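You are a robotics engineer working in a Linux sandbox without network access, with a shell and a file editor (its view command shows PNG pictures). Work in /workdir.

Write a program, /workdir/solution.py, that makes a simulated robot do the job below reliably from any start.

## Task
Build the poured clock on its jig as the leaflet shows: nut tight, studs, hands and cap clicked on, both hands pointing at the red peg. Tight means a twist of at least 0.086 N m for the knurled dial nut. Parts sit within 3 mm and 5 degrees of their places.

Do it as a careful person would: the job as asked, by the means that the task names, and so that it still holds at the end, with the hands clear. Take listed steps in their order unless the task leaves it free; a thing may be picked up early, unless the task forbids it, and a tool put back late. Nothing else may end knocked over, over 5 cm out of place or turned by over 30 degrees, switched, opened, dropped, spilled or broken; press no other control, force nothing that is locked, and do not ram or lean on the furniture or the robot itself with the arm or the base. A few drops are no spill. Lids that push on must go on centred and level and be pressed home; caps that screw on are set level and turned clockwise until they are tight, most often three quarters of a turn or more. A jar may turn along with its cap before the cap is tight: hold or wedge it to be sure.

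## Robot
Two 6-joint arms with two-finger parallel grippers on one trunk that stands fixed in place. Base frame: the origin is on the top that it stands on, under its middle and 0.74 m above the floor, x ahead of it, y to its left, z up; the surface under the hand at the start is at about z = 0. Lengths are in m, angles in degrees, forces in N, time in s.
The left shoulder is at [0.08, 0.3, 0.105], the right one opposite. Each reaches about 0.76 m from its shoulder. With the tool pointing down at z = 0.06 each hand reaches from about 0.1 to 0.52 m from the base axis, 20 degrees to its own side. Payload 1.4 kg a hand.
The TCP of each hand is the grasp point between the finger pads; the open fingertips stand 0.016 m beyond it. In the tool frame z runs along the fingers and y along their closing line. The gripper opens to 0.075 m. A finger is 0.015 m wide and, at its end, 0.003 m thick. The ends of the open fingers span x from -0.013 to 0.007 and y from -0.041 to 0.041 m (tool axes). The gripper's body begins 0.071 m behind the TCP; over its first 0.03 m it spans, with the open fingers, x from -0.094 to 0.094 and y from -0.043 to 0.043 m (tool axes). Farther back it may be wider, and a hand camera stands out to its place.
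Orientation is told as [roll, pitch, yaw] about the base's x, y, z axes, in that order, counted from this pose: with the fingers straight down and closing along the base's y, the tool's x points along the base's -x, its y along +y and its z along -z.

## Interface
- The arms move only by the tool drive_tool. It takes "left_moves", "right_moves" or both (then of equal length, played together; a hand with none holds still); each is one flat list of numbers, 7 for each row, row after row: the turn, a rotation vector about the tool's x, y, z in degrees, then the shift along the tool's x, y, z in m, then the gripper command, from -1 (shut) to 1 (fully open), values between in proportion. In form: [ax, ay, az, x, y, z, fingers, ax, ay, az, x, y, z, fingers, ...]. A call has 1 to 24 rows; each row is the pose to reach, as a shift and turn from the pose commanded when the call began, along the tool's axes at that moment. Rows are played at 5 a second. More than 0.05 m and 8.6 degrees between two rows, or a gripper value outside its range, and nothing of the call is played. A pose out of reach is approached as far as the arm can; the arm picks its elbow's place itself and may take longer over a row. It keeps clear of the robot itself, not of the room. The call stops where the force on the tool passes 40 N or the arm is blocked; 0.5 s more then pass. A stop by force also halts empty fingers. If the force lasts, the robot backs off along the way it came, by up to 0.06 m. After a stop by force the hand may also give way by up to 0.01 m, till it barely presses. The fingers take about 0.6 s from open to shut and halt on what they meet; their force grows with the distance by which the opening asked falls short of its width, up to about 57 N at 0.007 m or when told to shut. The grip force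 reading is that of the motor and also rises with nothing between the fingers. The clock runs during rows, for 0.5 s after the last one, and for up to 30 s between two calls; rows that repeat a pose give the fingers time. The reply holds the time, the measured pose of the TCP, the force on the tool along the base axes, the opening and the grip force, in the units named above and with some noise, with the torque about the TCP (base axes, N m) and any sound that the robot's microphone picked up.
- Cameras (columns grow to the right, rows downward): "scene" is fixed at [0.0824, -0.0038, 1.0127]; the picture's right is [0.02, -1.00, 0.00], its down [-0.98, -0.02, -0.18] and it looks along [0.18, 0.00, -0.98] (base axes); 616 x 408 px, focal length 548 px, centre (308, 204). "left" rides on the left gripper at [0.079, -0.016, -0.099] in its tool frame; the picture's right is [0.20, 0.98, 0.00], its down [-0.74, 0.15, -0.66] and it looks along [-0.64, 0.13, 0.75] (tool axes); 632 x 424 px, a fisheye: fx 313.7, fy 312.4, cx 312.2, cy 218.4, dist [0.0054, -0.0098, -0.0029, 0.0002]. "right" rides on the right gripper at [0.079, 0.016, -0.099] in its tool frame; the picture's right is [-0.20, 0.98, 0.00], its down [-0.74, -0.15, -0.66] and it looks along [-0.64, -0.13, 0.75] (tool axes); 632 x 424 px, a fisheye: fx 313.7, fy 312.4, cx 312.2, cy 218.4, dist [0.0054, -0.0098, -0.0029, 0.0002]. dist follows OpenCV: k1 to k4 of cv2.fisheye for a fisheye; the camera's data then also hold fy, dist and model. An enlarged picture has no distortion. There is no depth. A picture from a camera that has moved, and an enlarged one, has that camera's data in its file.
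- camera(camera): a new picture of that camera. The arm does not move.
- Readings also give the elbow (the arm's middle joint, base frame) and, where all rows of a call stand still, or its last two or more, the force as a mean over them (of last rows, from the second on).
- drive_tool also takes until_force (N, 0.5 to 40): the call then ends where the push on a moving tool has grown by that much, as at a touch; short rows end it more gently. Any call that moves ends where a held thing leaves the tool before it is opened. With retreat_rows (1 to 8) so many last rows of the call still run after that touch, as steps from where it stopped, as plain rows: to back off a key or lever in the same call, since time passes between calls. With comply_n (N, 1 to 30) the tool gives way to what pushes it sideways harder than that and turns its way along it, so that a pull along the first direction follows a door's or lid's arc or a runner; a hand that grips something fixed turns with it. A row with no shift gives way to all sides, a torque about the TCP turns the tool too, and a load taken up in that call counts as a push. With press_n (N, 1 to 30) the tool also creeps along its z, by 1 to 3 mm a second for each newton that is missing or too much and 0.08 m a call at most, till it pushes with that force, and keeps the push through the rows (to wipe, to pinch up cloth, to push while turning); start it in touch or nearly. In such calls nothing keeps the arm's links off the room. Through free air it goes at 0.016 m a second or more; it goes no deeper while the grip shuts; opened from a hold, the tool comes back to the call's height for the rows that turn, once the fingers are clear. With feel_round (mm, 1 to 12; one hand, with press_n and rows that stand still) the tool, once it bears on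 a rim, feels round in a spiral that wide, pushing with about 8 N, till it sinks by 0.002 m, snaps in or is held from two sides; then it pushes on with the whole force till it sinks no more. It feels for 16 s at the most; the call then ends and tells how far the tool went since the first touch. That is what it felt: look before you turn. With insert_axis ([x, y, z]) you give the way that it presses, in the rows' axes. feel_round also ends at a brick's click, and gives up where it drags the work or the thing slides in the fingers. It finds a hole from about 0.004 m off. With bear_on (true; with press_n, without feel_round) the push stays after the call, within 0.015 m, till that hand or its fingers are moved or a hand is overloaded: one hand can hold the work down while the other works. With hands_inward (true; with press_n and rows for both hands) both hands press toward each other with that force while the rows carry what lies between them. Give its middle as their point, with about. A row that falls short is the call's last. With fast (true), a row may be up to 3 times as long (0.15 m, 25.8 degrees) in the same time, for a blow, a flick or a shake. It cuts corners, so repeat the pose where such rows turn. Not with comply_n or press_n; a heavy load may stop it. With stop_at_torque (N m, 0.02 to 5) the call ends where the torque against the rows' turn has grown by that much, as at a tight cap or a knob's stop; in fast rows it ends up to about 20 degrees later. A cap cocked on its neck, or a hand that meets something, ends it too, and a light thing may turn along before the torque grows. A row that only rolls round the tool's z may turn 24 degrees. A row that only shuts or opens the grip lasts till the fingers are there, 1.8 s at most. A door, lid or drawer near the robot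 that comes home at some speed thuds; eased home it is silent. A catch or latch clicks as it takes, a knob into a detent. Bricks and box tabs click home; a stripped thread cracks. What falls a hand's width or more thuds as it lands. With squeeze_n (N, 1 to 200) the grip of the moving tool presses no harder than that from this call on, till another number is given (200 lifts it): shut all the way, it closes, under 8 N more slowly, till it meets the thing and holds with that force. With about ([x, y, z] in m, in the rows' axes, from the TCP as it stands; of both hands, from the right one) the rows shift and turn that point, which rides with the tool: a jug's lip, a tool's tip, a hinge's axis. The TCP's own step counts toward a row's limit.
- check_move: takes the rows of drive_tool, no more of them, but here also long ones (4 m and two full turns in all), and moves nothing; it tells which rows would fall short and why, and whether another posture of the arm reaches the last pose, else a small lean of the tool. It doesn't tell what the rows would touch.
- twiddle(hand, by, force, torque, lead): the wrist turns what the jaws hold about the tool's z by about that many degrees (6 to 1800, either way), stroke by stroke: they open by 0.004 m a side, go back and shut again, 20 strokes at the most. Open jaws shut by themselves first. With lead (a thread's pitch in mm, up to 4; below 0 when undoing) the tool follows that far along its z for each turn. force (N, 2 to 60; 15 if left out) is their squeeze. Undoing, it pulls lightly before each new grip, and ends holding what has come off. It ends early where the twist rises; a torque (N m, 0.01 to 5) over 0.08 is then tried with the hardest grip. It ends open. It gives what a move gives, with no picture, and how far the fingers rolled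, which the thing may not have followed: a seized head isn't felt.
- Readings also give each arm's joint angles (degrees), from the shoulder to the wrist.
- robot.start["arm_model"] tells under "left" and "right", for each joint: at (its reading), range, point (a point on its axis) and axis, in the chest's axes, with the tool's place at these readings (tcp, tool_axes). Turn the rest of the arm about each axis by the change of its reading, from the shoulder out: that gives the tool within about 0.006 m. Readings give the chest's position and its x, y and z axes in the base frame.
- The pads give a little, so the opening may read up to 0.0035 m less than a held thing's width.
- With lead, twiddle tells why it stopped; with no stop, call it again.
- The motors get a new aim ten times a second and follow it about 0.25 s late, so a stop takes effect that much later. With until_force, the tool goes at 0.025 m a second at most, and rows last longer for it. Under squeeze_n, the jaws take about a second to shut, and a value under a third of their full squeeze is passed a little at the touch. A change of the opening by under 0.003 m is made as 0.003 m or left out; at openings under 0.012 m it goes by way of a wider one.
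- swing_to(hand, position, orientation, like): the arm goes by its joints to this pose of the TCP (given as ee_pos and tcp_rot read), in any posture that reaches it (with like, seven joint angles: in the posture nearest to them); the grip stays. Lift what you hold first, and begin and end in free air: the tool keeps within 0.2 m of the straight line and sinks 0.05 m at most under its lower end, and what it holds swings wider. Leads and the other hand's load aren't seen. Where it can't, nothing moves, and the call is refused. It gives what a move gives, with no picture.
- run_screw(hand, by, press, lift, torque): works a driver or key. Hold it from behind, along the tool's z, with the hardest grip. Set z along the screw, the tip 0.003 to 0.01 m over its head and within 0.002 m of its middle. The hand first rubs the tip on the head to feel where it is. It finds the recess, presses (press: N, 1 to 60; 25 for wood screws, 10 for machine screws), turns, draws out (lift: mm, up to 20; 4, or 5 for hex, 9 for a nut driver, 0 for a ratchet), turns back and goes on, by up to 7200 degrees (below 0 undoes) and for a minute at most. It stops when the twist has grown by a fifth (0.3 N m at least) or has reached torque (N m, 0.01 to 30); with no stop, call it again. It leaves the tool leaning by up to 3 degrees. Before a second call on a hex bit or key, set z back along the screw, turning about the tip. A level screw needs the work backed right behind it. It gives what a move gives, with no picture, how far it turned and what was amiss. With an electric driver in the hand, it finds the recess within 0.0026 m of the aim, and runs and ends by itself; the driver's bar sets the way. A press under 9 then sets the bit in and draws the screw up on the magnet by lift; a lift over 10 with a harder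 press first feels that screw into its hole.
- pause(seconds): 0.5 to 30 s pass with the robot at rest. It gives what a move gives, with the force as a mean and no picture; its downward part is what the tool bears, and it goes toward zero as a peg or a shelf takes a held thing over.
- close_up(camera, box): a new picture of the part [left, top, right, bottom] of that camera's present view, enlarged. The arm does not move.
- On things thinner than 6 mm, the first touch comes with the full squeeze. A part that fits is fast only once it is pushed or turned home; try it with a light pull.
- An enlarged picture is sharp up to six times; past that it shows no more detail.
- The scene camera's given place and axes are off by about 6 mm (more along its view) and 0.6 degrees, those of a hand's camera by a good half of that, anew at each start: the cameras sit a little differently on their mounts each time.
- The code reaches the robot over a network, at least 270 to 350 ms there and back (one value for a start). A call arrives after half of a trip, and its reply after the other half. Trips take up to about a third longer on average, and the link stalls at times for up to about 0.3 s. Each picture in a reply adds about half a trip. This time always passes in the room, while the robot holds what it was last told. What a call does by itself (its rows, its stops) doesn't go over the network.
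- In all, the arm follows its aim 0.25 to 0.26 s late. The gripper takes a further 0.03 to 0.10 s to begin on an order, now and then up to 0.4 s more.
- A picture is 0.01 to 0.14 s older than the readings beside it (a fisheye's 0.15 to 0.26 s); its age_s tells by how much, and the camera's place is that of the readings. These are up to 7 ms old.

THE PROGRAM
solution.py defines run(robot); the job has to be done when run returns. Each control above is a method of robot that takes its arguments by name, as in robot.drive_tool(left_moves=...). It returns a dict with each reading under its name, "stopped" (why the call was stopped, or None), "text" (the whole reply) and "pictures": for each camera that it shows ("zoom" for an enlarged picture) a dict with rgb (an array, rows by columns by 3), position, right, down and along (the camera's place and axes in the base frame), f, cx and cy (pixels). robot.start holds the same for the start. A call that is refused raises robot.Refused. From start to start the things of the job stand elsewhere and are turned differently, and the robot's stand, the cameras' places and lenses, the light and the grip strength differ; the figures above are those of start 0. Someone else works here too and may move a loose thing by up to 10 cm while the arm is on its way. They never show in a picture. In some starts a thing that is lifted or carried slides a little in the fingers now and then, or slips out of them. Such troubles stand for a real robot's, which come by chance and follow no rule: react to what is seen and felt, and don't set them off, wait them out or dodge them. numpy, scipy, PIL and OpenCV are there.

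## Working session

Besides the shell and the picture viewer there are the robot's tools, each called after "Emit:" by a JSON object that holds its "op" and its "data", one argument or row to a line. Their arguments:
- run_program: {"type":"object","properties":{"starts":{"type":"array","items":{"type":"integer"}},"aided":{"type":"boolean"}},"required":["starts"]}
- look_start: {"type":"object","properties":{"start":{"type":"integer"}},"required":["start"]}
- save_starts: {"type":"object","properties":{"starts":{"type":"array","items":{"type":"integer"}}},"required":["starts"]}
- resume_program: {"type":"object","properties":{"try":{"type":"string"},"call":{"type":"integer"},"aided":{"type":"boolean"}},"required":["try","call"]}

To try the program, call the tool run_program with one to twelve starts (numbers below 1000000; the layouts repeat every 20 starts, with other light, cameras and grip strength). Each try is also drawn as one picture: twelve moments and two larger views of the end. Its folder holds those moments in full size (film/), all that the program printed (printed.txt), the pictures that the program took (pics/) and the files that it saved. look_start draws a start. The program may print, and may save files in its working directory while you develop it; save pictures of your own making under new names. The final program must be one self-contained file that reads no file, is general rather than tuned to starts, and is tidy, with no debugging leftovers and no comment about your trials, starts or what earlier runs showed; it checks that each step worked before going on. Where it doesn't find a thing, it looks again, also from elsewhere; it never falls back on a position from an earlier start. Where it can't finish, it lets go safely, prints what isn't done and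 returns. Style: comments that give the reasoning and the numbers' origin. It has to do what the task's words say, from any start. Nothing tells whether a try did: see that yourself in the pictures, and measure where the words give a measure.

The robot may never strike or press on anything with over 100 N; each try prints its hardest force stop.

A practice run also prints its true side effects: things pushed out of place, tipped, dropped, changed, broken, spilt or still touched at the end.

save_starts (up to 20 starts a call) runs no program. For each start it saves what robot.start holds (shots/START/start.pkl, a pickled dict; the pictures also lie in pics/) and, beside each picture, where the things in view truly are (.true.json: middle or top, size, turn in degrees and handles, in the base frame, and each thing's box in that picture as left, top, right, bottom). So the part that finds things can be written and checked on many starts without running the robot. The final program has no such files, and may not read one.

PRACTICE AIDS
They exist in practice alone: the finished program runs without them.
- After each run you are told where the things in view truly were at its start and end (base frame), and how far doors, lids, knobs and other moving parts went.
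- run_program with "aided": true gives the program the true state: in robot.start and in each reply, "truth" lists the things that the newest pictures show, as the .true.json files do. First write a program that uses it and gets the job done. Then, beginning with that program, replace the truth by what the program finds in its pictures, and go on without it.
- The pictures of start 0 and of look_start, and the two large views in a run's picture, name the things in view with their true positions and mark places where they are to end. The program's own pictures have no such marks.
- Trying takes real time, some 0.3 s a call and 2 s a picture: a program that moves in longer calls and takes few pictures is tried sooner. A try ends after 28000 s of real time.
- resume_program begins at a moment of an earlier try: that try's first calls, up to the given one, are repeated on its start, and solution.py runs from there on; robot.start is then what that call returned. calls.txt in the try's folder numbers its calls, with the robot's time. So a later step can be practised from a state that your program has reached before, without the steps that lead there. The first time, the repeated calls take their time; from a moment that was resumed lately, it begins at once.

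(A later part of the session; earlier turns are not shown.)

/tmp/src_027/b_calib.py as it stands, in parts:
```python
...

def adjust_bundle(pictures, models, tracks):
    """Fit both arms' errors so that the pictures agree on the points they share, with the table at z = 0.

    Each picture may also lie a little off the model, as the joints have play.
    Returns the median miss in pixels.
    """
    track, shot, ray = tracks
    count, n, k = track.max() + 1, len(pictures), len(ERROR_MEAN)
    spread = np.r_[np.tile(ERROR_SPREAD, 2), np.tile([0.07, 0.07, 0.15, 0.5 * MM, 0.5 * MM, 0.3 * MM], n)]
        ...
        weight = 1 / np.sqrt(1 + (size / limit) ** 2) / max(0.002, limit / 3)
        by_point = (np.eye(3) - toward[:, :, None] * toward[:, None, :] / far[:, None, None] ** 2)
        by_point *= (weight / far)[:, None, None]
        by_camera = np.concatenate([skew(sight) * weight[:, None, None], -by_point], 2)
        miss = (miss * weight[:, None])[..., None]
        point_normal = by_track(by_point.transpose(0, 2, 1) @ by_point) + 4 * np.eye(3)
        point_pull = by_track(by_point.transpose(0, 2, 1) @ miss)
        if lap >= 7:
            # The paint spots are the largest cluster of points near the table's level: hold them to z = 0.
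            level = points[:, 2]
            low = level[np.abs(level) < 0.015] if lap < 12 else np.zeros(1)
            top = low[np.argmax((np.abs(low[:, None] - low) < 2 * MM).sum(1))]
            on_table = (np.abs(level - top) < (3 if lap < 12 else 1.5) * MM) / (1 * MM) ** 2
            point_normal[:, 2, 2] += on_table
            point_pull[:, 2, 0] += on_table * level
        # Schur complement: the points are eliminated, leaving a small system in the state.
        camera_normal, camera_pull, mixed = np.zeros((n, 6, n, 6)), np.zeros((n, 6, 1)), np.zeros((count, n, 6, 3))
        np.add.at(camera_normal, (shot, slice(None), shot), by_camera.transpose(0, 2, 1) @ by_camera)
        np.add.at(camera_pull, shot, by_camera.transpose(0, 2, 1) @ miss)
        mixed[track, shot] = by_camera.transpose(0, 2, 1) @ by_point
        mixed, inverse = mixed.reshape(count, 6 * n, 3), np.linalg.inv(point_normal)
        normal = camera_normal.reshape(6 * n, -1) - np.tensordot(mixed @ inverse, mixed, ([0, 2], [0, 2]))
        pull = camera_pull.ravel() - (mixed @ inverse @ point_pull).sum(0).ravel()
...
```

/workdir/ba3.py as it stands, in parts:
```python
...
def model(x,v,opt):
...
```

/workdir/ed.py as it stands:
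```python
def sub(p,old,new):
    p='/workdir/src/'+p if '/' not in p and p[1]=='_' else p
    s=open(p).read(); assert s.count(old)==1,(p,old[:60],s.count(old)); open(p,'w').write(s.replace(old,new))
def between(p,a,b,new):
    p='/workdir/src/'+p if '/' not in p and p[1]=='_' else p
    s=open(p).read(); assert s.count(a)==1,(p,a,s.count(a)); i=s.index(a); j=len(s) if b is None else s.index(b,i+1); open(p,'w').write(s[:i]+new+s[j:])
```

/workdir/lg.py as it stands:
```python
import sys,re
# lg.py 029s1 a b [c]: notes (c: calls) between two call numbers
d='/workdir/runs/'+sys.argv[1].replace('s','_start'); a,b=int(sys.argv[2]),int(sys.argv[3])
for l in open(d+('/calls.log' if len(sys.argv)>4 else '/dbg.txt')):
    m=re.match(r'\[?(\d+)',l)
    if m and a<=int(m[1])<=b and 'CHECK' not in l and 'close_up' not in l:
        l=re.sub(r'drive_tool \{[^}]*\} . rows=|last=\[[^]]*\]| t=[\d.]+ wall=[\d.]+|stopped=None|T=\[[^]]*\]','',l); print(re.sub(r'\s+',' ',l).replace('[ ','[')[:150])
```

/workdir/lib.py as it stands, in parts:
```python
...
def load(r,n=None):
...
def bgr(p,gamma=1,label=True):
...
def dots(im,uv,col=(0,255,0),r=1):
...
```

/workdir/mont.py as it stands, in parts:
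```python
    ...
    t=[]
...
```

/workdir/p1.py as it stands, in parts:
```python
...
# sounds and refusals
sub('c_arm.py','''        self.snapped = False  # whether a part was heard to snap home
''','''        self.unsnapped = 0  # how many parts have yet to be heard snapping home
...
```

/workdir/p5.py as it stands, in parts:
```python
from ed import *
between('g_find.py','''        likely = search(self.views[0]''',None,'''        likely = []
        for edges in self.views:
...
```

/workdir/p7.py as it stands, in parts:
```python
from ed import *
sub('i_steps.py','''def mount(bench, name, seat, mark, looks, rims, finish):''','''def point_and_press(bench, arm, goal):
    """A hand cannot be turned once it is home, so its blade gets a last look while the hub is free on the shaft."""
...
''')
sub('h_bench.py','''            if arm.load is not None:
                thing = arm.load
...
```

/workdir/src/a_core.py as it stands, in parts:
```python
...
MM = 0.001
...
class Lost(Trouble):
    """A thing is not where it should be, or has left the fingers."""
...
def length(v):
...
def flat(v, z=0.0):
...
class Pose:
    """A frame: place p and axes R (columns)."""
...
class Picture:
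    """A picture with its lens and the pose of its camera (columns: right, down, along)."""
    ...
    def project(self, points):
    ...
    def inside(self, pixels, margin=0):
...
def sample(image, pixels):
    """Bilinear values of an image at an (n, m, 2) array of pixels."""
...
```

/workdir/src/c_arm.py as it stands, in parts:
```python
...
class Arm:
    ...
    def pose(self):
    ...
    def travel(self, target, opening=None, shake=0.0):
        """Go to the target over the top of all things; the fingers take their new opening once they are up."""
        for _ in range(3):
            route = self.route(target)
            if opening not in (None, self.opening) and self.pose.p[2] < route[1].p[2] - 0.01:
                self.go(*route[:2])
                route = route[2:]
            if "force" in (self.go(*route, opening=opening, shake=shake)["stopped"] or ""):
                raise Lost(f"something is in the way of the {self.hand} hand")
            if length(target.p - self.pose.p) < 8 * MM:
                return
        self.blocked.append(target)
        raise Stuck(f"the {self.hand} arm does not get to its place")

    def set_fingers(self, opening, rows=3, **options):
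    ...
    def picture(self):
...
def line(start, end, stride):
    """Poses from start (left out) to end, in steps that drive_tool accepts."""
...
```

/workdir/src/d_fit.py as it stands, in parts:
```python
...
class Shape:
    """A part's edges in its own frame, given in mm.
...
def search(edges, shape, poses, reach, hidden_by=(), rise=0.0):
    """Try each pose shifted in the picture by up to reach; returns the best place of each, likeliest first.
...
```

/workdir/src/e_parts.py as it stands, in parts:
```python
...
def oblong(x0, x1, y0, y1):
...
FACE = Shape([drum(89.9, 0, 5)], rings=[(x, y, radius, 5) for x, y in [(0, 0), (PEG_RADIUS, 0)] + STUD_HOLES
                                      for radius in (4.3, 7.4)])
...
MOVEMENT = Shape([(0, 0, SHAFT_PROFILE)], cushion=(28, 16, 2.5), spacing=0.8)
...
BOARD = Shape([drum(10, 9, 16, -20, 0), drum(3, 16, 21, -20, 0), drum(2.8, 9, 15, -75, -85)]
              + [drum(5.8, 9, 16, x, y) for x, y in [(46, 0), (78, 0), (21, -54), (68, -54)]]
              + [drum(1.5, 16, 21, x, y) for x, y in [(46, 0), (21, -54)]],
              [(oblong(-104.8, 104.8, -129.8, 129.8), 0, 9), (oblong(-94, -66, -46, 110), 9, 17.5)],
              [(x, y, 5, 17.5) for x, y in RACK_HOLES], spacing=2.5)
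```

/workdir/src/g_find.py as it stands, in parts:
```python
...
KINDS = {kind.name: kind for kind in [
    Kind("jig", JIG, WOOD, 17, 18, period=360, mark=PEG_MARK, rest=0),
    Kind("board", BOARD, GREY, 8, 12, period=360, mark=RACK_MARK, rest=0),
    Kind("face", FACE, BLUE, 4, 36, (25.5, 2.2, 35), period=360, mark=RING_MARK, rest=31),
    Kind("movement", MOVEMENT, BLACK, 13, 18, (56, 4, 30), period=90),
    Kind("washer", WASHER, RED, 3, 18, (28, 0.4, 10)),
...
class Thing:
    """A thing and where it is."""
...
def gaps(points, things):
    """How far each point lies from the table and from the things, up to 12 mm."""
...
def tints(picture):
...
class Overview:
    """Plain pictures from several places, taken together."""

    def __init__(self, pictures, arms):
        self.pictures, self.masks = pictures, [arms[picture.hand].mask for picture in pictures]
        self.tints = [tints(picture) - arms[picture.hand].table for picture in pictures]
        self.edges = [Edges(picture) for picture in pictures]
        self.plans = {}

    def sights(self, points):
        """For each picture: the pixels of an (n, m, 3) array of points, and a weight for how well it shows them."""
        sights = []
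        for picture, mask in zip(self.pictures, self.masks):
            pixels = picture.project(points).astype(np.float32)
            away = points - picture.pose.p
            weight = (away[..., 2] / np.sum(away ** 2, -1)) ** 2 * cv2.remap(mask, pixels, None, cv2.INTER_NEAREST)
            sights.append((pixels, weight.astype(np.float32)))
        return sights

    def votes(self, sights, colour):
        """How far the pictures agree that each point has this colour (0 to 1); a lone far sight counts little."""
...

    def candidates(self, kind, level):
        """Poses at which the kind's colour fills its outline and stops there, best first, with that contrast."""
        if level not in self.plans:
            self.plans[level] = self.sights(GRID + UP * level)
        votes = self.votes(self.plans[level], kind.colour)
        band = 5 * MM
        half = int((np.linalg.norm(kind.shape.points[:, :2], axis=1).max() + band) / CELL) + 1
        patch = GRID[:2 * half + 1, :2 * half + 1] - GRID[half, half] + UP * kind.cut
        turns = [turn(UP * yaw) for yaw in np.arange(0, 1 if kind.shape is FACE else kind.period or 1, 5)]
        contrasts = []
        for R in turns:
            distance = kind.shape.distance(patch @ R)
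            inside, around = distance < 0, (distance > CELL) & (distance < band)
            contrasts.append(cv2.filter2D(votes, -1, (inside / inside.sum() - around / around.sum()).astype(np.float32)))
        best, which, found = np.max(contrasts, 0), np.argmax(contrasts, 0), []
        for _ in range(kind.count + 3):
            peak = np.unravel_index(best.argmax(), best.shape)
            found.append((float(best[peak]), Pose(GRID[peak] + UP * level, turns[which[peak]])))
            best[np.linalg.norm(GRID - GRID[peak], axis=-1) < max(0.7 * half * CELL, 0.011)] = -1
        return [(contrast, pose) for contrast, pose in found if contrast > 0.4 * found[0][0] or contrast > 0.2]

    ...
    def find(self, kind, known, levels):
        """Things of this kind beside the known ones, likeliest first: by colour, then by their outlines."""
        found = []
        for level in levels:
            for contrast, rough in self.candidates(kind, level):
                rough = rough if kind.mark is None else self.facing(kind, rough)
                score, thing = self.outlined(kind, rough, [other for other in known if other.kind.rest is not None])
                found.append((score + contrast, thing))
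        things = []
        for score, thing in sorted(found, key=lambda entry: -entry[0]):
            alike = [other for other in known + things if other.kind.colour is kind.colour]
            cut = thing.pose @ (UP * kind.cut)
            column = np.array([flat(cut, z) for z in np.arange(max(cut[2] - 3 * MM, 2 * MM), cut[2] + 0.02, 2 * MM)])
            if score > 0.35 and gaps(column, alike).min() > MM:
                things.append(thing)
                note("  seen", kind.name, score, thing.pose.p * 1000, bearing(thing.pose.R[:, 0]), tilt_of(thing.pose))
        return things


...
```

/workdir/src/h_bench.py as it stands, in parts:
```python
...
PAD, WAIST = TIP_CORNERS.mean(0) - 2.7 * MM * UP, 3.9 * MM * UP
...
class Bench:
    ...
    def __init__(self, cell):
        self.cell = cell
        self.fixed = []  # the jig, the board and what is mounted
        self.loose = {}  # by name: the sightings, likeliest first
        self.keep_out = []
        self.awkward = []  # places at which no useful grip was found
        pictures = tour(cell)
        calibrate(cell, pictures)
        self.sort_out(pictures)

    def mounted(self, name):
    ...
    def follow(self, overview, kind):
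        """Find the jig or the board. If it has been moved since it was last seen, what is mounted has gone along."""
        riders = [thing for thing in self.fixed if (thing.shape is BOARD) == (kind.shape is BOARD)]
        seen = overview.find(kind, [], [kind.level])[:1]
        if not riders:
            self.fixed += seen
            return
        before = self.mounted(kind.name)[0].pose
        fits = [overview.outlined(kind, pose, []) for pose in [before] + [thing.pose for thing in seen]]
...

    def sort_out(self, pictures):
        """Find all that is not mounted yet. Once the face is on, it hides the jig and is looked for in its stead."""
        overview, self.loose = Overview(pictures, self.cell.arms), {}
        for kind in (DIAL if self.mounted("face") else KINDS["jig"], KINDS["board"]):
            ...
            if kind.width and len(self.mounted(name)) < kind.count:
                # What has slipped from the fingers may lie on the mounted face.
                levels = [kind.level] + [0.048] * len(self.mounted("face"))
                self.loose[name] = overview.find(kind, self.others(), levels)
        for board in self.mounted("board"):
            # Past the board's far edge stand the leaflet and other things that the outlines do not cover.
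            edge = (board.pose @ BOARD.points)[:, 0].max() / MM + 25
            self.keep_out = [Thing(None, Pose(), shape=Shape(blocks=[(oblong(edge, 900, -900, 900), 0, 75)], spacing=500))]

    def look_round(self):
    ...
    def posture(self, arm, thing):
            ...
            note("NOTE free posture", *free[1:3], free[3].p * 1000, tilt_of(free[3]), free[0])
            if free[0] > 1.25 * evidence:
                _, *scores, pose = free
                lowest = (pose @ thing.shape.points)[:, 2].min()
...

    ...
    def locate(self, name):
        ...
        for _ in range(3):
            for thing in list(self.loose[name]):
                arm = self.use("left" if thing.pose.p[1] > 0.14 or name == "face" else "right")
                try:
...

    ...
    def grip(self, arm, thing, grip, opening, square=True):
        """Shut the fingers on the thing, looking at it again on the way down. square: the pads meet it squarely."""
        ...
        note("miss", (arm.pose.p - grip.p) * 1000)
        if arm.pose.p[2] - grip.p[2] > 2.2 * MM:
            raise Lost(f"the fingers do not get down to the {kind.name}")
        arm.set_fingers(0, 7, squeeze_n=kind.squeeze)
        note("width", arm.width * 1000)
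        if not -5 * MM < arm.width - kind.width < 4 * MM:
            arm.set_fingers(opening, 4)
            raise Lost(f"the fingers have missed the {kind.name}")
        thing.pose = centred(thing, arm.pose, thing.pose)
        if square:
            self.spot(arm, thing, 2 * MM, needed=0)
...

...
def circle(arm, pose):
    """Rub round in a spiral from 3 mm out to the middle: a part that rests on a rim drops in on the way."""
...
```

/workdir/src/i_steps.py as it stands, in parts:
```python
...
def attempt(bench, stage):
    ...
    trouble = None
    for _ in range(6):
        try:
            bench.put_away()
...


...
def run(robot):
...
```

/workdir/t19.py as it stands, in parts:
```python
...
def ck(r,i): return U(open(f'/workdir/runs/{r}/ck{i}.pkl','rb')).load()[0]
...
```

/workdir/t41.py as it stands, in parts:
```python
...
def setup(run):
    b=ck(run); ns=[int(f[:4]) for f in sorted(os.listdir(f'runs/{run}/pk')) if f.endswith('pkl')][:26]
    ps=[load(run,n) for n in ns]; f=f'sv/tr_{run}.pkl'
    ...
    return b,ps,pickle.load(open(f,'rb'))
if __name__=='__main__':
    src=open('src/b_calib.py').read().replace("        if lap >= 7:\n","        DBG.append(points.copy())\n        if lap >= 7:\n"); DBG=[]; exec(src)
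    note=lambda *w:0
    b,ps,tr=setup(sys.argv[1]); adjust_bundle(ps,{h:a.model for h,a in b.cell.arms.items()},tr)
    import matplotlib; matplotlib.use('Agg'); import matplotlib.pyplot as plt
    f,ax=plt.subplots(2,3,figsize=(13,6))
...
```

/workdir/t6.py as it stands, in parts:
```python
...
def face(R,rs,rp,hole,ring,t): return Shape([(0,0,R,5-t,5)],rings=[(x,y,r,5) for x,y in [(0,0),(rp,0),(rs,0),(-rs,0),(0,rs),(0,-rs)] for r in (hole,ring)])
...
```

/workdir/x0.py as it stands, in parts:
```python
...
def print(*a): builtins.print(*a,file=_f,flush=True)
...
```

View /workdir/v/a.png

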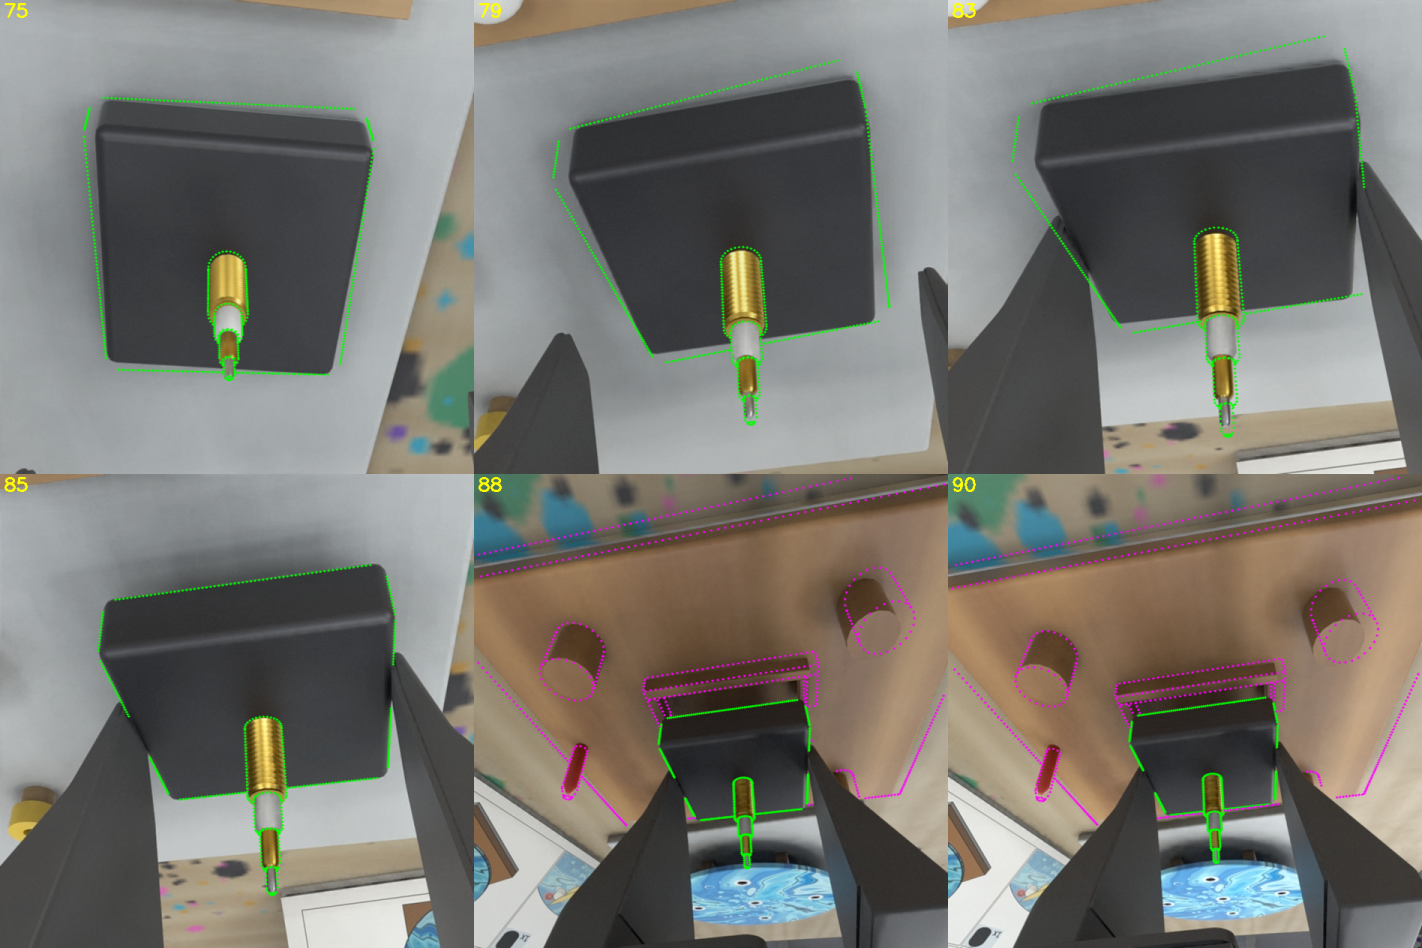

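```bash
cd /workdir && python3 - <<'E'
s=open('t41.py').read(); s=s[:s.index("    import matplotlib")]+'''    im=np.full((3*160,1000,3),255,np.uint8)
    for i,l in enumerate((7,10,15)):
        P=DBG[l]*1000; y0=i*160+110
        cv2.line(im,(0,y0),(1000,y0),(200,200,200),1)
        for p in P[(P[:,0]<600)&(np.abs(P[:,2]-15)<38)]:
            cv2.circle(im,(int(300+p[1]/2),int(y0-2*p[2])),1,(int(p[0]/2.4),0,int(255-p[0]/2.4)),-1); cv2.circle(im,(int(620+p[0]*.6),int(y0-2*p[2])),1,(0,int(np.clip(128+p[1]/3,0,255)),0),-1)
    cv2.imwrite('v/a.png',im)
'''
open('t41.py','w').write(s)
E
python3 t41.py 039_start25 && echo done
```

```text
done
```

View /workdir/v/a.png

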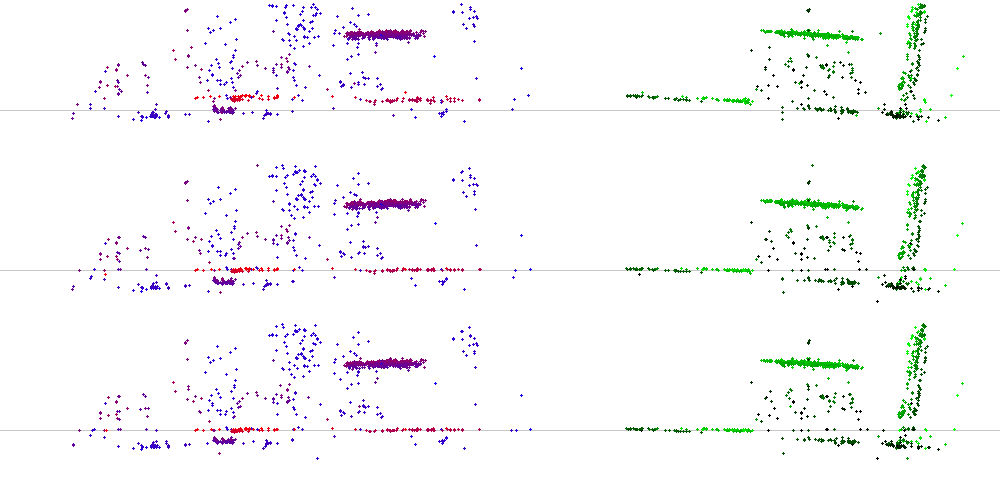

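```bash
cd /workdir && python3 - <<'E'
from ed import *
between('b_calib.py','            # The paint spots are the largest','            point_normal[:, 2, 2]','''            on_table = (table_points(points) if lap < 12 else np.abs(points[:, 2]) < 1.5 * MM) / (1 * MM) ** 2
''')
sub('b_calib.py','on_table * level','on_table * points[:, 2]')
sub('b_calib.py','def adjust_bundle(','''def table_points(points):
    """Which points are paint spots on the table: those in the fullest plane within 15 mm and 3 degrees of z = 0."""
    levels, best = np.arange(-15, 15, 0.5)[:, None] * MM, []
    for slope in itertools.product(np.arange(-0.05, 0.05, 0.004), np.arange(-0.02, 0.02, 0.002)):
        above = np.abs(points[:, 2] - (points[:, :2] - [0.3, 0]) @ slope - levels)
        fullness = np.maximum(1 - above / (1.5 * MM), 0).sum(1)
        best.append((fullness.max(), above[fullness.argmax()] < 2.5 * MM))
    return max(best, key=lambda entry: entry[0])[1]


def adjust_bundle(''')
E
cat > t42.py <<'E'
from t41 import *
from multiprocessing import Pool
src=open('src/b_calib.py').read().replace("        if lap >= 7:\n","        DBG.append(points.copy())\n        if lap >= 7:\n"); DBG=[]; exec(src); note=lambda *w:0
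def plane(P):
    k=np.ones(len(P),bool)
    for lim in (4,2,1,1):
        A=np.c_[np.ones(len(P)),(P[:,:2]-np.median(P[:,:2],0))/100]; c=np.linalg.lstsq(A[k],P[k,2],rcond=None)[0]; k=np.abs(A@c-P[:,2])<lim
    return c
def job(run):
    b,ps,tr=setup(run); old=b.cell.arms['right'].model.errors.copy(); m=adjust_bundle(ps,{h:a.model for h,a in b.cell.arms.items()},tr)
    P=DBG[-1]*1000; f=b.loose['face'][0].pose.p*1000; F=P[(np.linalg.norm(P[:,:2]-f[:2],axis=1)<75)&(np.abs(P[:,2]-35)<6)]
    P7=DBG[7]*1000; T=table_points(DBG[7])
    return f"{run[-7:]} n={T.sum()}/{(np.abs(P[:,2])<1.5).sum()} t7={plane(P7[T])} face={plane(F)} {m:.2f}"
if __name__=='__main__':
    rs=sys.argv[1:] or [os.path.basename(r) for r in sorted(glob.glob('runs/03[579]*'))]
    print('\n'.join(Pool(6).map(job,rs)))
E
OMP_NUM_THREADS=1 python3 t42.py | tr -s ' '
```

```text
_start1 n=326/333 t7=[ 3.01 -1.83 0.09] face=[35.98 0. 0.13] 0.17
start10 n=317/326 t7=[ 0.42 -0.56 -0.37] face=[35.97 -0.11 -0.13] 0.17
start13 n=294/297 t7=[ 1.17 -1.89 0.58] face=[35.88 -0.01 -0.15] 0.17
start14 n=287/291 t7=[ 1.12 -1.98 -0.03] face=[36.14 -0.01 0.13] 0.17
start16 n=232/236 t7=[-0.84 -2.01 0.16] face=[36. 0.03 -0.11] 0.18
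_start4 n=257/262 t7=[-0.33 -3.3 0.36] face=[35.95 -0.14 -0.35] 0.16
start11 n=317/231 t7=[ 0.42 -0.56 -0.37] face=[35.89 -0.05 -0.13] 0.17
start15 n=232/282 t7=[-0.84 -2.01 0.16] face=[36.09 -0.03 0.01] 0.16
start22 n=294/261 t7=[ 1.17 -1.89 0.58] face=[35.89 -0.07 -0.15] 0.17
start30 n=257/336 t7=[-0.33 -3.3 0.36] face=[35.98 -0.05 -0.11] 0.15
start33 n=287/331 t7=[ 1.12 -1.98 -0.03] face=[35.95 -0.08 -0.19] 0.16
start36 n=326/230 t7=[ 3.01 -1.83 0.09] face=[36.08 -0.22 -0.18] 0.16
start25 n=287/294 t7=[ 1.12 -1.98 -0.03] face=[35.94 -0.08 0.14] 0.18
start27 n=232/358 t7=[-0.84 -2.01 0.16] face=[36. 0.09 0.01] 0.18
start28 n=287/293 t7=[ 1.12 -1.98 -0.03] face=[35.99 -0.07 -0.08] 0.19
start32 n=317/264 t7=[ 0.42 -0.56 -0.37] face=[35.94 -0.09 -0.01] 0.17
start33 n=294/309 t7=[ 1.17 -1.89 0.58] face=[35.87 -0.15 -0.2 ] 0.17
start39 n=326/259 t7=[ 3.01 -1.83 0.09] face=[35.94 -0.11 -0.25] 0.16
```

```bash
cd /workdir && python3 - <<'E'
from ed import *
sub('b_calib.py','np.arange(-0.05, 0.05, 0.004), np.arange(-0.02, 0.02, 0.002)','np.arange(-0.07, 0.07, 0.004), np.arange(-0.02, 0.02, 0.002)')
sub('b_calib.py','15 mm and 3 degrees','15 mm and 4 degrees')
E
python3 lg.py 039s33 567 676 | grep -vE "seen (hour|minute|cap)|follow" | cut -c1-110; python3 lg.py 039s33 378 470 | grep -E "stud|sink|line" | cut -c1-110
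```

```text
[567] spot stud 0.87 [276.3 9.4 43. ] 0.00 [0.9 1.1 0. ] 
[567] hand off by 0.00 0 
[567] ===== stud 12 
[574] posture stud 0.43 0.22 [322.3 -61.8 52.9] 180.00 [-2.4 -3.7 5.3] 64.70 
[574] NOTE free posture 0.48 0.23 [322. -61.7 52.9] 177.48 83.48 
[580] posture stud 0.60 0.69 [272.8 5.9 47.6] 0.00 [-0.5 0.5 0. ] 145.78 
[580] NOTE free posture 0.70 0.71 [275.6 9.1 41.7] 3.20 166.64 
[650] seen face 1.24 [334.9 1. 38. ] -6.67 0.00 
[650] seen board 1.46 [325.5 -248. 0. ] 5.00 0.00 
[650] seen board 0.80 [304.8 292.5 0. ] 36.55 0.00 
[650] seen board 0.38 [313.4 -117. 0. ] 5.34 0.00 
[650] seen stud 0.58 [324.5 -58.6 47.6] 0.00 0.00 
[656] posture stud 0.43 0.21 [322.1 -61.7 52.9] 180.00 [-2.4 -3.1 5.3] 63.26 
[656] NOTE free posture 0.49 0.55 [328.1 -57.2 42.3] 177.59 136.20 
[668] plan stud 5.49 (321,-64,59 y45 l48) 26.00 (211,-85,20 y120 l-32) 
[671] spot stud 0.34 [324.4 -61.2 40.1] 177.59 [-3.8 -4. -2.2] 
[673] miss [0.6 0.6 1.1] 
[674] width 0.00 
[675] LOST the fingers have missed the stud 
[378] plan stud 0.15 (239,-203,37 y32 l16) 26.00 (274,6,62 y45 l16) 
[381] spot stud 0.94 [241.3 -202.2 17.5] 0.00 [-0.1 -0.3 -0. ] 
[385] spot stud 0.87 [241.6 -202.3 17.5] 0.00 [0. 0.3 0. ] 
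[387] hold stud 0.83 [0. 0.1 -0. ] [-0.5 -0.8 0. ] 
[388] LOST the stud is not in the fingers 
[457] seen stud 0.85 [278.1 -160.1 13.6] 0.00 0.00 
[457] seen stud 0.63 [324.7 -58.1 47.6] 0.00 0.00 
[457] seen stud 0.62 [273.4 5.4 47.6] 0.00 0.00 
[463] posture stud 0.81 0.70 [279.2 -158.9 18.9] 180.00 [1.1 1.2 5.3] 291.35 
```

```bash
cd /workdir && cat > t43.py <<'E'
from lib import *
import lib
from t19 import ck
run,i,a,b=sys.argv[1],int(sys.argv[2]),int(sys.argv[3]),int(sys.argv[4]); P=np.array(sys.argv[5:8],float)/1000
B=ck(run,i); ns=[n for n in (int(f[:4]) for f in sorted(os.listdir(f'runs/{run}/pk')) if f.endswith('pkl')) if a<=n<=b]
ps=[p for p in (load(run,n) for n in ns) if p.dist is not None]
o=lib.Overview(ps,B.cell.arms); w=np.ravel([w for _,w in o.sights(P[None,None])]); ims=[]
for k in np.argsort(-w)[:12]:
    u=ps[k].project(P); im=cv2.resize(cv2.getRectSubPix(ps[k].rgb[:,:,::-1].copy(),(80,80),tuple(map(float,u))),(160,160)); cv2.putText(im,f'{ps[k].n} {w[k]:.0f}',(2,14),0,0.5,(0,255,255),1); ims.append(im)
cv2.imwrite('v/a.png',np.vstack([np.hstack(ims[:6]),np.hstack(ims[6:])]))
for lev in (0.008,0.018): print([(round(c,2),(p.p[:2]*1000).round().tolist()) for c,p in o.candidates(lib.KINDS['stud'],lev)])
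E
python3 t43.py 039_start33 12 582 650 338 -91 7
```

```text
[(0.28, [295.0, 140.0]), (0.25, [217.0, -135.0]), (0.25, [331.0, 423.0]), (0.23, [481.0, -151.0]), (0.23, [453.0, 257.0]), (0.22, [499.0, 36.0]), (0.21, [499.0, 48.0])]
[(0.2, [327.0, 413.0]), (0.17, [414.0, -231.0]), (0.17, [292.0, 146.0]), (0.16, [415.0, -250.0]), (0.16, [349.0, 56.0]), (0.16, [481.0, -70.0]), (0.16, [499.0, -39.0])]
```

View /workdir/v/a.png

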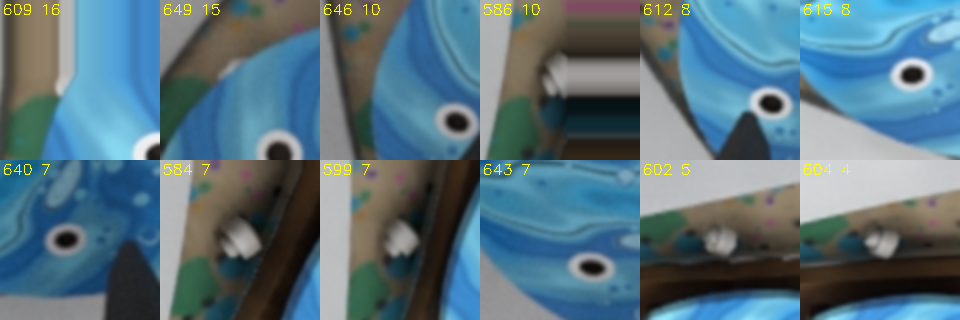

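```bash
cd /workdir && grep -E "LOST|=====|plan|set down|posture|miss" runs/039_start27/dbg.txt | awk -F'[][]' '$2>330' | tr -s ' ' | cut -c1-92 | head -64
```

```text
[332] posture stud 0.97 0.82 [ 248.1 -206.8 17.5] 0.00 [0.2 0.4 0. ] 198.92
[335] plan stud 0.13 (246,-208,37 y31 l16) 26.00 (291,3,62 y45 l16)
[340] miss [-0.7 -0.6 -0. ]
[360] ===== stud 10
[400] posture stud 0.80 0.03 [ 163.5 -243.4 9.9] 180.00 [0.1 0.8 5.3] 114.43
[400] NOTE free posture 0.81 0.04 [ 166. -245.5 5.6] 179.78 122.20
[537] posture stud 0.74 0.74 [ 148.7 -321.1 7. ] 90.00 [-2.5 -0.3 2.4] 288.54
[540] plan stud inf
[577] plan stud 9.94 (157,-325,19 y-45 l-24) 26.00 (191,-467,19 y-90 l-24)
[582] miss [-1.4 0.6 -0.4]
[587] set down [-0.3 -0.2 -0.1] [-1.8 1.8 0.8]
[597] posture stud 0.36 0.86 [ 199.1 -469. 9.9] 180.00 [ 11.2 -10.7 2.6] 214.51
[597] NOTE free posture 0.40 0.87 [ 199.1 -469. 9.9] 176.44 229.68
[613] plan stud 6.22 (190,-467,16 y-15 l48) 26.00 (197,-462,19 y-15 l-32)
[615] LOST something is in the way of the right hand
[691] posture stud 0.80 0.83 [ 169.1 -172.2 9.9] 180.00 [-0.9 2.1 5.3] 327.04
[702] plan stud 6.94 (169,-182,16 y90 l48) 26.00 (372,-243,28 y75 l-32)
[707] miss [-0.3 -0.3 -0.3]
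[714] set down [-1.3 0.3 -0.3] [1.1 0.1 1.6]
[724] posture stud 0.67 0.48 [ 369.1 -247.7 16. ] 90.00 [ 1.4 -0.6 -2.5] 150.90
[724] NOTE free posture 0.41 0.32 [ 363.9 -250.3 18.8] 145.47 83.62
[742] plan stud 6.33 (366,-260,25 y75 l48) 26.00 (252,-338,35 y-45 l-32)
[748] miss [-0.1 0.4 -0.3]
[756] set down [ 0.7 1. -0. ] [-2. 0.9 0.6]
[766] posture stud 0.97 0.70 [ 248.8 -331.8 17.5] 0.00 [-0.4 0.2 -1.6] 185.17
[775] plan stud 0.41 (247,-330,37 y-45 l16) 26.00 (215,-36,62 y60 l16)
[780] miss [-0.3 -0.2 -0.6]
[797] ===== stud 12
[804] posture stud 0.83 0.80 [ 199.9 -470.1 9.9] 180.00 [ 0.8 -1.7 5.3] 324.79
[818] plan stud 6.22 (191,-468,16 y-15 l48) 26.00 (197,-462,19 y-15 l-32)
[823] miss [ 2.6 -7.3 24. ]
[823] LOST the fingers do not get down to the stud
[899] posture stud 0.84 0.80 [ 200.3 -470. 9.9] 180.00 [ 0.4 -2.8 5.3] 327.64
[917] plan stud 6.21 (191,-468,16 y-15 l48) 26.00 (197,-462,19 y-15 l-32)
[919] LOST something is in the way of the right hand
[995] posture stud 0.83 0.80 [ 200.4 -470.1 9.9] 180.00 [ 1.3 -2.3 5.3] 323.78
[1013] plan stud 6.21 (191,-468,16 y-15 l48) 26.00 (197,-462,19 y-15 l-32)
[1020] miss [ 2.5 -4.9 18.5]
[1020] LOST the fingers do not get down to the stud
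[1096] posture stud 0.85 0.79 [ 199.7 -470.6 9.9] 180.00 [ 0.6 -2.7 5.3] 327.83
[1114] plan stud 6.22 (191,-468,16 y-15 l48) 26.00 (197,-462,19 y-15 l-32)
[1119] miss [ 2.3 -6.9 21.7]
[1119] LOST the fingers do not get down to the stud
[1195] posture stud 0.84 0.81 [ 200.4 -469.9 9.9] 180.00 [ 1.6 -1.3 5.3] 330.13
[1209] plan stud 6.21 (191,-467,16 y-15 l48) 26.00 (197,-462,19 y-15 l-32)
[1214] miss [ 2.1 -7.2 22. ]
[1214] LOST the fingers do not get down to the stud
[1290] posture stud 0.85 0.78 [ 200.2 -470.3 9.9] 180.00 [ 1.3 -1.8 5.3] 325.55
[1304] plan stud 6.22 (191,-468,16 y-15 l48) 26.00 (197,-462,19 y-15 l-32)
[1309] miss [ 3.9 -7. 24.3]
[1309] LOST the fingers do not get down to the stud
 self.take(arm, thing, *plan[:2], square)
```

```bash
cd /workdir && grep -E "^(615|821|822|823) " runs/039_start27/calls.log | sed -e 's/.*-> //' | cut -c1-200; cat > t44.py <<'E'
from lib import *
d=pickle.load(open('shots/7/start.pkl','rb')); p=Picture(d['pictures']['scene']); im=cv2.resize(p.rgb[:,:,::-1],None,fx=1.5,fy=1.5)
for P in [(0.06,-0.433,0),(0.08,-0.3,0),(0.2,-0.47,0),(0.1,0,0),(0.1,-0.1,0),(0.1,-0.2,0),(0.1,-0.5,0)]: dots(im,p.project(np.array(P))*1.5,(0,0,255),3)
a=im[150:520,300:]
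q=load('039_start27',[int(f[:4]) for f in sorted(os.listdir('runs/039_start27/pk')) if f.endswith('pkl')][3]); b=bgr(q)
cv2.imwrite('v/a.png',np.hstack([a,b[:370]]))
E
python3 t44.py
```

```text
p=[ 190.2 -477.8   54.1] z=[ 41.1 -13.4 -37.6] F=[2.1 0.  4.1] T=[ 0.4  0.8 -0. ] w=25.8 gf=0.0 t=1274.9 wall=0.9 stopped=stopped in row 6 (right hand): the force on the tool passed its limit at 40 N 
821 close_up {'camera': 'right', 'box': [270, 86, 360, 176]} t=None wall=0.9 stopped=None 
p=[ 192.6 -473.9   39.7] z=[ 41.5 -12.1 -37.6] F=[ 2.  -5.6 -1.2] T=[-0.1 -0.1  0.3] w=26.2 gf=0.0 t=1747.8 wall=0.7 stopped=None ['stops so far: 1, the hardest at 40 N']
p=[ 192.6 -474.    39.7] z=[ 41.5 -12.1 -37.6] F=[ 1.5 -3.5  1.2] T=[0.1 0.1 0.2] w=26.2 gf=0.0 t=1749.1 wall=0.7 stopped=None ['stops so far: 1, the hardest at 40 N']
```

View /workdir/v/a.png

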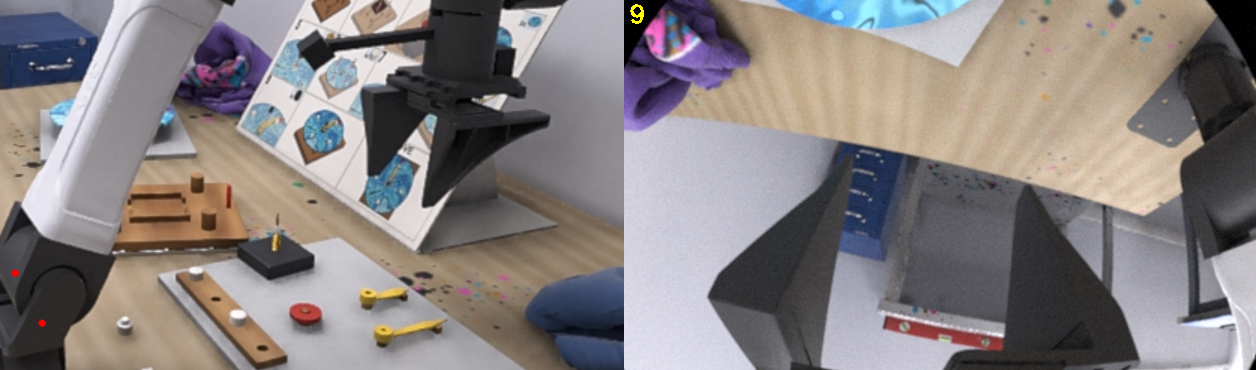

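```bash
cd /workdir && cat > t44.py <<'E'
from lib import *
run='039_start27'; ns=[int(f[:4]) for f in sorted(os.listdir(f'runs/{run}/pk')) if f.endswith('pkl')]
ps=[p for p in (load(run,n) for n in ns if 825<n<895) if p.dist is not None and p.hand=='right']; out=[]
P=np.array([0.06,-0.433,0])
for p in ps:
    u=p.project(P)
    if p.inside(u,0):
        im=bgr(p)
        for x in np.arange(0,0.21,0.05):
            for y in np.arange(-0.55,-0.29,0.05): dots(im,p.project(np.array([x,y,0])),(0,255,0),1.5)
        dots(im,u,(0,0,255),3); out.append(im)
print(len(out)); cv2.imwrite('v/a.png',np.hstack(out[:2]))
E
python3 t44.py
```

```text
4
```

View /workdir/v/a.png

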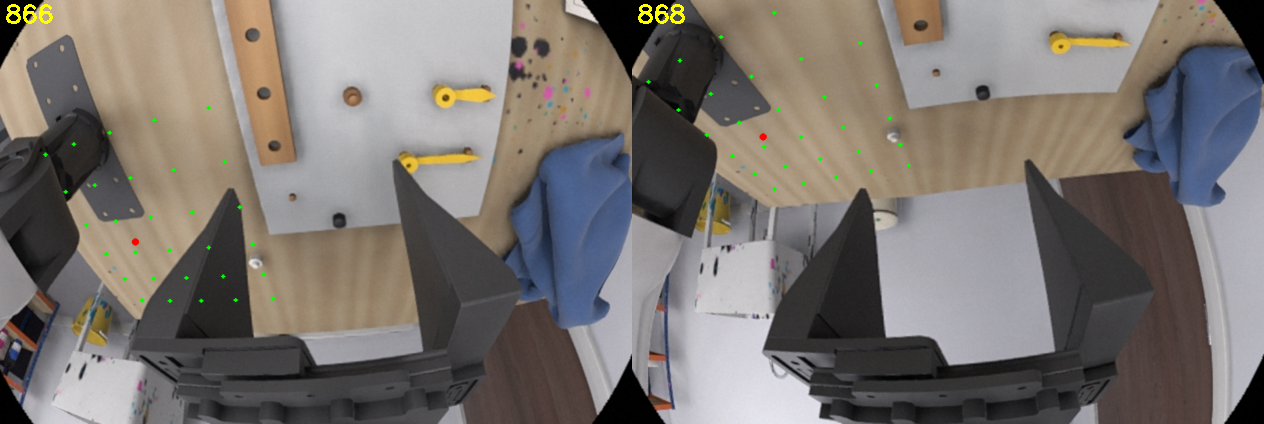

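```bash
cd /workdir && cat > e1.py <<'E'
from ed import *
sub('g_find.py','''    """Plain pictures from several places, taken together."""

    def __init__(self, pictures, arms):
''','''    """Plain pictures from several places, taken together. roofs: faces, which hide what lies under their rim."""

    def __init__(self, pictures, arms, roofs):
        self.roofs = [face.middle for face in roofs]
''')
sub('g_find.py','''            sights.append((pixels,''','''            for roof in self.roofs:
                crossing = picture.pose.p + away * (roof[2] - picture.pose.p[2]) / away[..., 2:]
                weight *= (points[..., 2] > roof[2] - 4 * MM) | (np.linalg.norm(crossing - roof, axis=-1) > FACE.bounds[1, 0])
            sights.append((pixels,''')
sub('h_bench.py','Overview(pictures, self.cell.arms), {}','Overview(pictures, self.cell.arms, self.mounted("face")), {}')
E
python3 e1.py; sed -i 's/B.cell.arms); w=/B.cell.arms,B.mounted("face")); w=/' t43.py; cat >> t43.py <<'E'
lib.note=lambda *w:print(*w[1:4])
o.find(lib.KINDS['stud'],B.fixed,[0.018,0.008,0.048])
E
python3 t43.py 039_start33 12 582 650 338 -91 7; grep -n "^def oblong" -A3 src/*.py; grep -n "^STUD\b\|^STUD \|^JIG" -A3 src/e_parts.py | cut -c1-170; python3 -c "
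from t19 import *
b=ck('039_start27',0); print(b.cell.arms['right'].model.point[:2])"
```

```text
[(0.29, [295.0, 140.0]), (0.25, [217.0, -135.0]), (0.25, [331.0, 423.0]), (0.23, [481.0, -151.0]), (0.23, [453.0, 257.0]), (0.22, [499.0, 36.0]), (0.21, [412.0, -117.0])]
[(0.2, [327.0, 413.0]), (0.17, [414.0, -231.0]), (0.17, [292.0, 146.0]), (0.16, [415.0, -250.0]), (0.16, [481.0, -70.0]), (0.16, [499.0, -39.0]), (0.15, [486.0, -151.0])]
stud 0.5824953332134688 [324.47 -58.6   47.6 ]
stud 0.4970164940470464 [293.93 142.87   4.6 ]
stud 0.40461662196642767 [ 485.22 -149.89    4.6 ]
stud 0.3947155075491288 [328.6  419.04   4.6 ]
stud 0.36650080203569446 [448.85 256.69   4.6 ]
src/e_parts.py:5:def oblong(x0, x1, y0, y1):
src/e_parts.py-6-    return [(x0, y0), (x1, y0), (x1, y1), (x0, y1)]
src/e_parts.py-7-
src/e_parts.py-8-
30:JIG = Shape([drum(7.8, 18, 38, x, y) for x in (50, -50) for y in (50, -50)] + [(PEG_RADIUS, 0, [(3, 18), (3, 42), (1.5, 46)])],
31-            [(oblong(-89.8, 89.8, -74.6, 74.6), 0, 18)]
32-            + [(oblong(-33, 33, *sorted((29 * s, 33 * s))), 18, 26) for s in (1, -1)]
33-            + [(oblong(*sorted((29 * t, 33 * t)), *sorted((14 * s, 29 * s))), 18, 26) for s in (1, -1) for t in (1, -1)],
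--
40:STUD = Shape([(0, 0, [(3, -4.6), (4, -3.3), (4, 0), (7, 0), (7, 7.7), (5.4, 9), (1.6, 9.9)])], spacing=0.5)
41-HOUR, MINUTE = (Shape([drum(7.5, 0, 7.6)], [([(6.5, -3), (waist, -half), (tip, 0), (waist, half), (6.5, 3)], 0, 2)],
42-                      [(0, 0, bore, 7.6)], spacing=0.7)
43-                for waist, half, tip, bore in [(32.2, 5.5, 45.8, 2.95), (47.6, 4, 67.6, 2.05)])
[[ 0.06 -0.3   0.06]
 [ 0.08 -0.3   0.1 ]]
```

```bash
cd /workdir && cat > e1.py <<'E'
from ed import *
sub('g_find.py','''    def candidates(self, kind, level):
        """Poses at which the kind's colour fills its outline and stops there, best first, with that contrast."""
''','''    def candidates(self, kind, level, shade):
        """Poses at which the kind's colour, darker by shade, fills its outline and stops there, with that contrast."""
''')
sub('g_find.py','self.votes(self.plans[level], kind.colour)','self.votes(self.plans[level], (np.subtract(kind.colour[0], [shade, 0, 0]), kind.colour[1]))')
sub('g_find.py','''        """Things of this kind beside the known ones, likeliest first: by colour, then by their outlines."""
        found = []
        for level in levels:
            for contrast, rough in self.candidates(kind, level):''','''        """Things of this kind beside the known ones, likeliest first: by colour, then by their outlines.

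        levels: the (height, shade) at which to search.
        """
        found = []
        for level in levels:
            for contrast, rough in self.candidates(kind, *level):''')
sub('h_bench.py','overview.find(kind, [], [kind.level])','overview.find(kind, [], [(kind.level, 0)])')
sub('h_bench.py','''                # What has slipped from the fingers may lie on the mounted face.
                levels = [kind.level] + [0.048] * len(self.mounted("face"))
''','''                # What has slipped from the fingers may lie on the mounted face, or on the table in the shade.
                levels = [(kind.level, 0)] + [(0.048, 0)] * len(self.mounted("face")) + [(kind.cut, 0.45)] * (kind.rest is None)
''')
E
python3 e1.py; sed -i '$d' t43.py; sed -i '/^for lev in/d' t43.py; cat >> t43.py <<'E'
print([(ps[k].n,sample(o.tints[k],ps[k].project(P)[None])[0].round(2).tolist()) for k in np.argsort(-w)[:5]])
for lev in (0.004,0.008): print([(round(c,2),(p.p[:2]*1000).round().tolist()) for c,p in o.candidates(lib.KINDS['stud'],lev,.45)])
o.find(lib.KINDS['stud'],B.fixed,[(0.018,0),(0.008,0.45),(0.048,0)])
E
python3 t43.py 039_start33 12 582 650 338 -91 7 | sed 's/\([0-9]\.[0-9][0-9]\)[0-9]*/\1/g'
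```

```text
Traceback (most recent call last):
  File "/workdir/t43.py", line 12, in <module>
    print([(ps[k].n,sample(o.tints[k],ps[k].project(P)[None])[0].round(2).tolist()) for k in np.argsort(-w)[:5]])
                    ~~~~~~^^^^^^^^^^^^^^^^^^^^^^^^^^^^^^^^^^^
  File "<string>", line 157, in sample
cv2.error: OpenCV(4.12.0) /io/opencv/modules/imgproc/src/imgwarp.cpp:1821: error: (-215:Assertion failed) ((map1.type() == CV_32FC2 || map1.type() == CV_16SC2) && map2.empty()) || (map1.type() == CV_32FC1 && map2.type() == CV_32FC1) in function 'remap'
```

```bash
cd /workdir && sed -i 's/ps\[k\].project(P)\[None\])\[0\]/ps[k].project(P)[None,None])[0,0].astype(float)/' t43.py; python3 t43.py 039_start33 12 582 650 338 -91 7 | sed 's/\([0-9]\.[0-9][0-9]\)[0-9]*/\1/g'
```

```text
[(586, [0.15, -0.09, -0.15]), (584, [0.18, -0.09, -0.15]), (599, [0.14, -0.08, -0.14]), (602, [0.04, -0.08, -0.14]), (604, [-0.06, -0.08, -0.14])]
[(0.56, [340.0, -87.0]), (0.4, [229.0, -292.0]), (0.39, [228.0, -276.0]), (0.39, [223.0, -225.0]), (0.39, [226.0, -258.0]), (0.38, [222.0, -210.0]), (0.38, [225.0, -243.0])]
[(0.64, [337.0, -91.0]), (0.44, [229.0, -292.0]), (0.43, [228.0, -277.0]), (0.42, [238.0, -379.0]), (0.42, [226.0, -261.0]), (0.42, [225.0, -244.0]), (0.42, [222.0, -211.0])]
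stud 1.25 [335.5  -94.45   4.6 ]
stud 0.58 [324.47 -58.6   47.6 ]
stud 0.47 [ 219.48 -210.52   13.6 ]
stud 0.47 [ 227.6  -292.16   13.6 ]
stud 0.44 [ 236.58 -380.71   13.6 ]
stud 0.43 [ 226.26 -277.12   13.6 ]
stud 0.41 [ 225.1  -259.66   13.6 ]
stud 0.36 [ 222.97 -243.31   13.6 ]
```

```bash
cd /workdir && cat > e1.py <<'E'
from ed import *
sub('h_bench.py','''                levels = [(kind.level, 0)] + [(0.048, 0)] * len(self.mounted("face")) + [(kind.cut, 0.45)] * (kind.rest is None)
''','''                levels = [(kind.level, 0)] + [(0.048, 0)] * len(self.mounted("face"))
                levels += [(0.006, 0.45)] * (kind.shape not in (FACE, MOVEMENT))
''')
sub('h_bench.py','''        for board in self.mounted("board"):
            # Past the board's far edge stand the leaflet and other things that the outlines do not cover.
            edge = (board.pose @ BOARD.points)[:, 0].max() / MM + 25
            self.keep_out = [Thing(None, Pose(), shape=Shape(blocks=[(oblong(edge, 900, -900, 900), 0, 75)], spacing=500))]
''','''        self.keep_out = [Thing(None, Pose(flat(arm.model.point[0])), shape=FOOT) for arm in self.cell.arms.values()]
        for board in self.mounted("board"):
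            self.keep_out.append(Thing(None, Pose([(board.pose @ BOARD.points)[:, 0].max(), 0, 0]), shape=BEYOND))
''')
sub('h_bench.py','''            if free[0] > 1.25 * evidence:
''','''            # The white ring round an empty hole of the face passes for a stud that is sunk into it.
            if free[0] > 1.25 * evidence and gaps(free[3] @ WAIST, self.fixed) > MM:
''')
sub('h_bench.py','''        if arm.pose.p[2] - grip.p[2] > 2.2 * MM:
            raise Lost(f"the fingers do not get down to the {kind.name}")
''','''        if arm.pose.p[2] - grip.p[2] > 2.2 * MM:
            arm.blocked.append(grip)
            raise Lost(f"the fingers do not get down to the {kind.name}")
''')
sub('h_bench.py','''            arm.set_fingers(opening, 4)
            raise Lost(f"the fingers have missed''','''            arm.set_fingers(opening, 4)
            arm.blocked.append(grip)
            self.doubtful.append(thing.middle)
            raise Lost(f"the fingers have missed''')
sub('h_bench.py','''        self.awkward = []  # places at which no useful grip was found
''','''        self.awkward = []  # places at which no useful grip was found
        self.doubtful = []  # places at which the fingers have shut on nothing
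''')
sub('h_bench.py','''            for thing in list(self.loose[name]):
''','''            for thing in sorted(self.loose[name], key=lambda thing: sum(length(thing.middle - p) < 0.01 for p in self.doubtful)):
''')
sub('c_arm.py','''                raise Lost(f"something is in the way of the {self.hand} hand")''','''                self.blocked.append(target)
                raise Lost(f"something is in the way of the {self.hand} hand")''')
sub('i_steps.py','    for _ in range(6):\n        try:','    for _ in range(10):\n        try:')
E
python3 e1.py; tail -8 src/e_parts.py | cut -c1-200
```

```text
                for waist, half, tip, bore in [(32.2, 5.5, 45.8, 2.95), (47.6, 4, 67.6, 2.05)])
# The parts board: its rack for the studs, and the rests and pins of the washer, the two hands and the nut.
RACK_HOLES = [(-80, y) for y in (95, 53, 11, -31)]
BOARD = Shape([drum(10, 9, 16, -20, 0), drum(3, 16, 21, -20, 0), drum(2.8, 9, 15, -75, -85)]
              + [drum(5.8, 9, 16, x, y) for x, y in [(46, 0), (78, 0), (21, -54), (68, -54)]]
              + [drum(1.5, 16, 21, x, y) for x, y in [(46, 0), (21, -54)]],
              [(oblong(-104.8, 104.8, -129.8, 129.8), 0, 9), (oblong(-94, -66, -46, 110), 9, 17.5)],
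              [(x, y, 5, 17.5) for x, y in RACK_HOLES], spacing=2.5)
```

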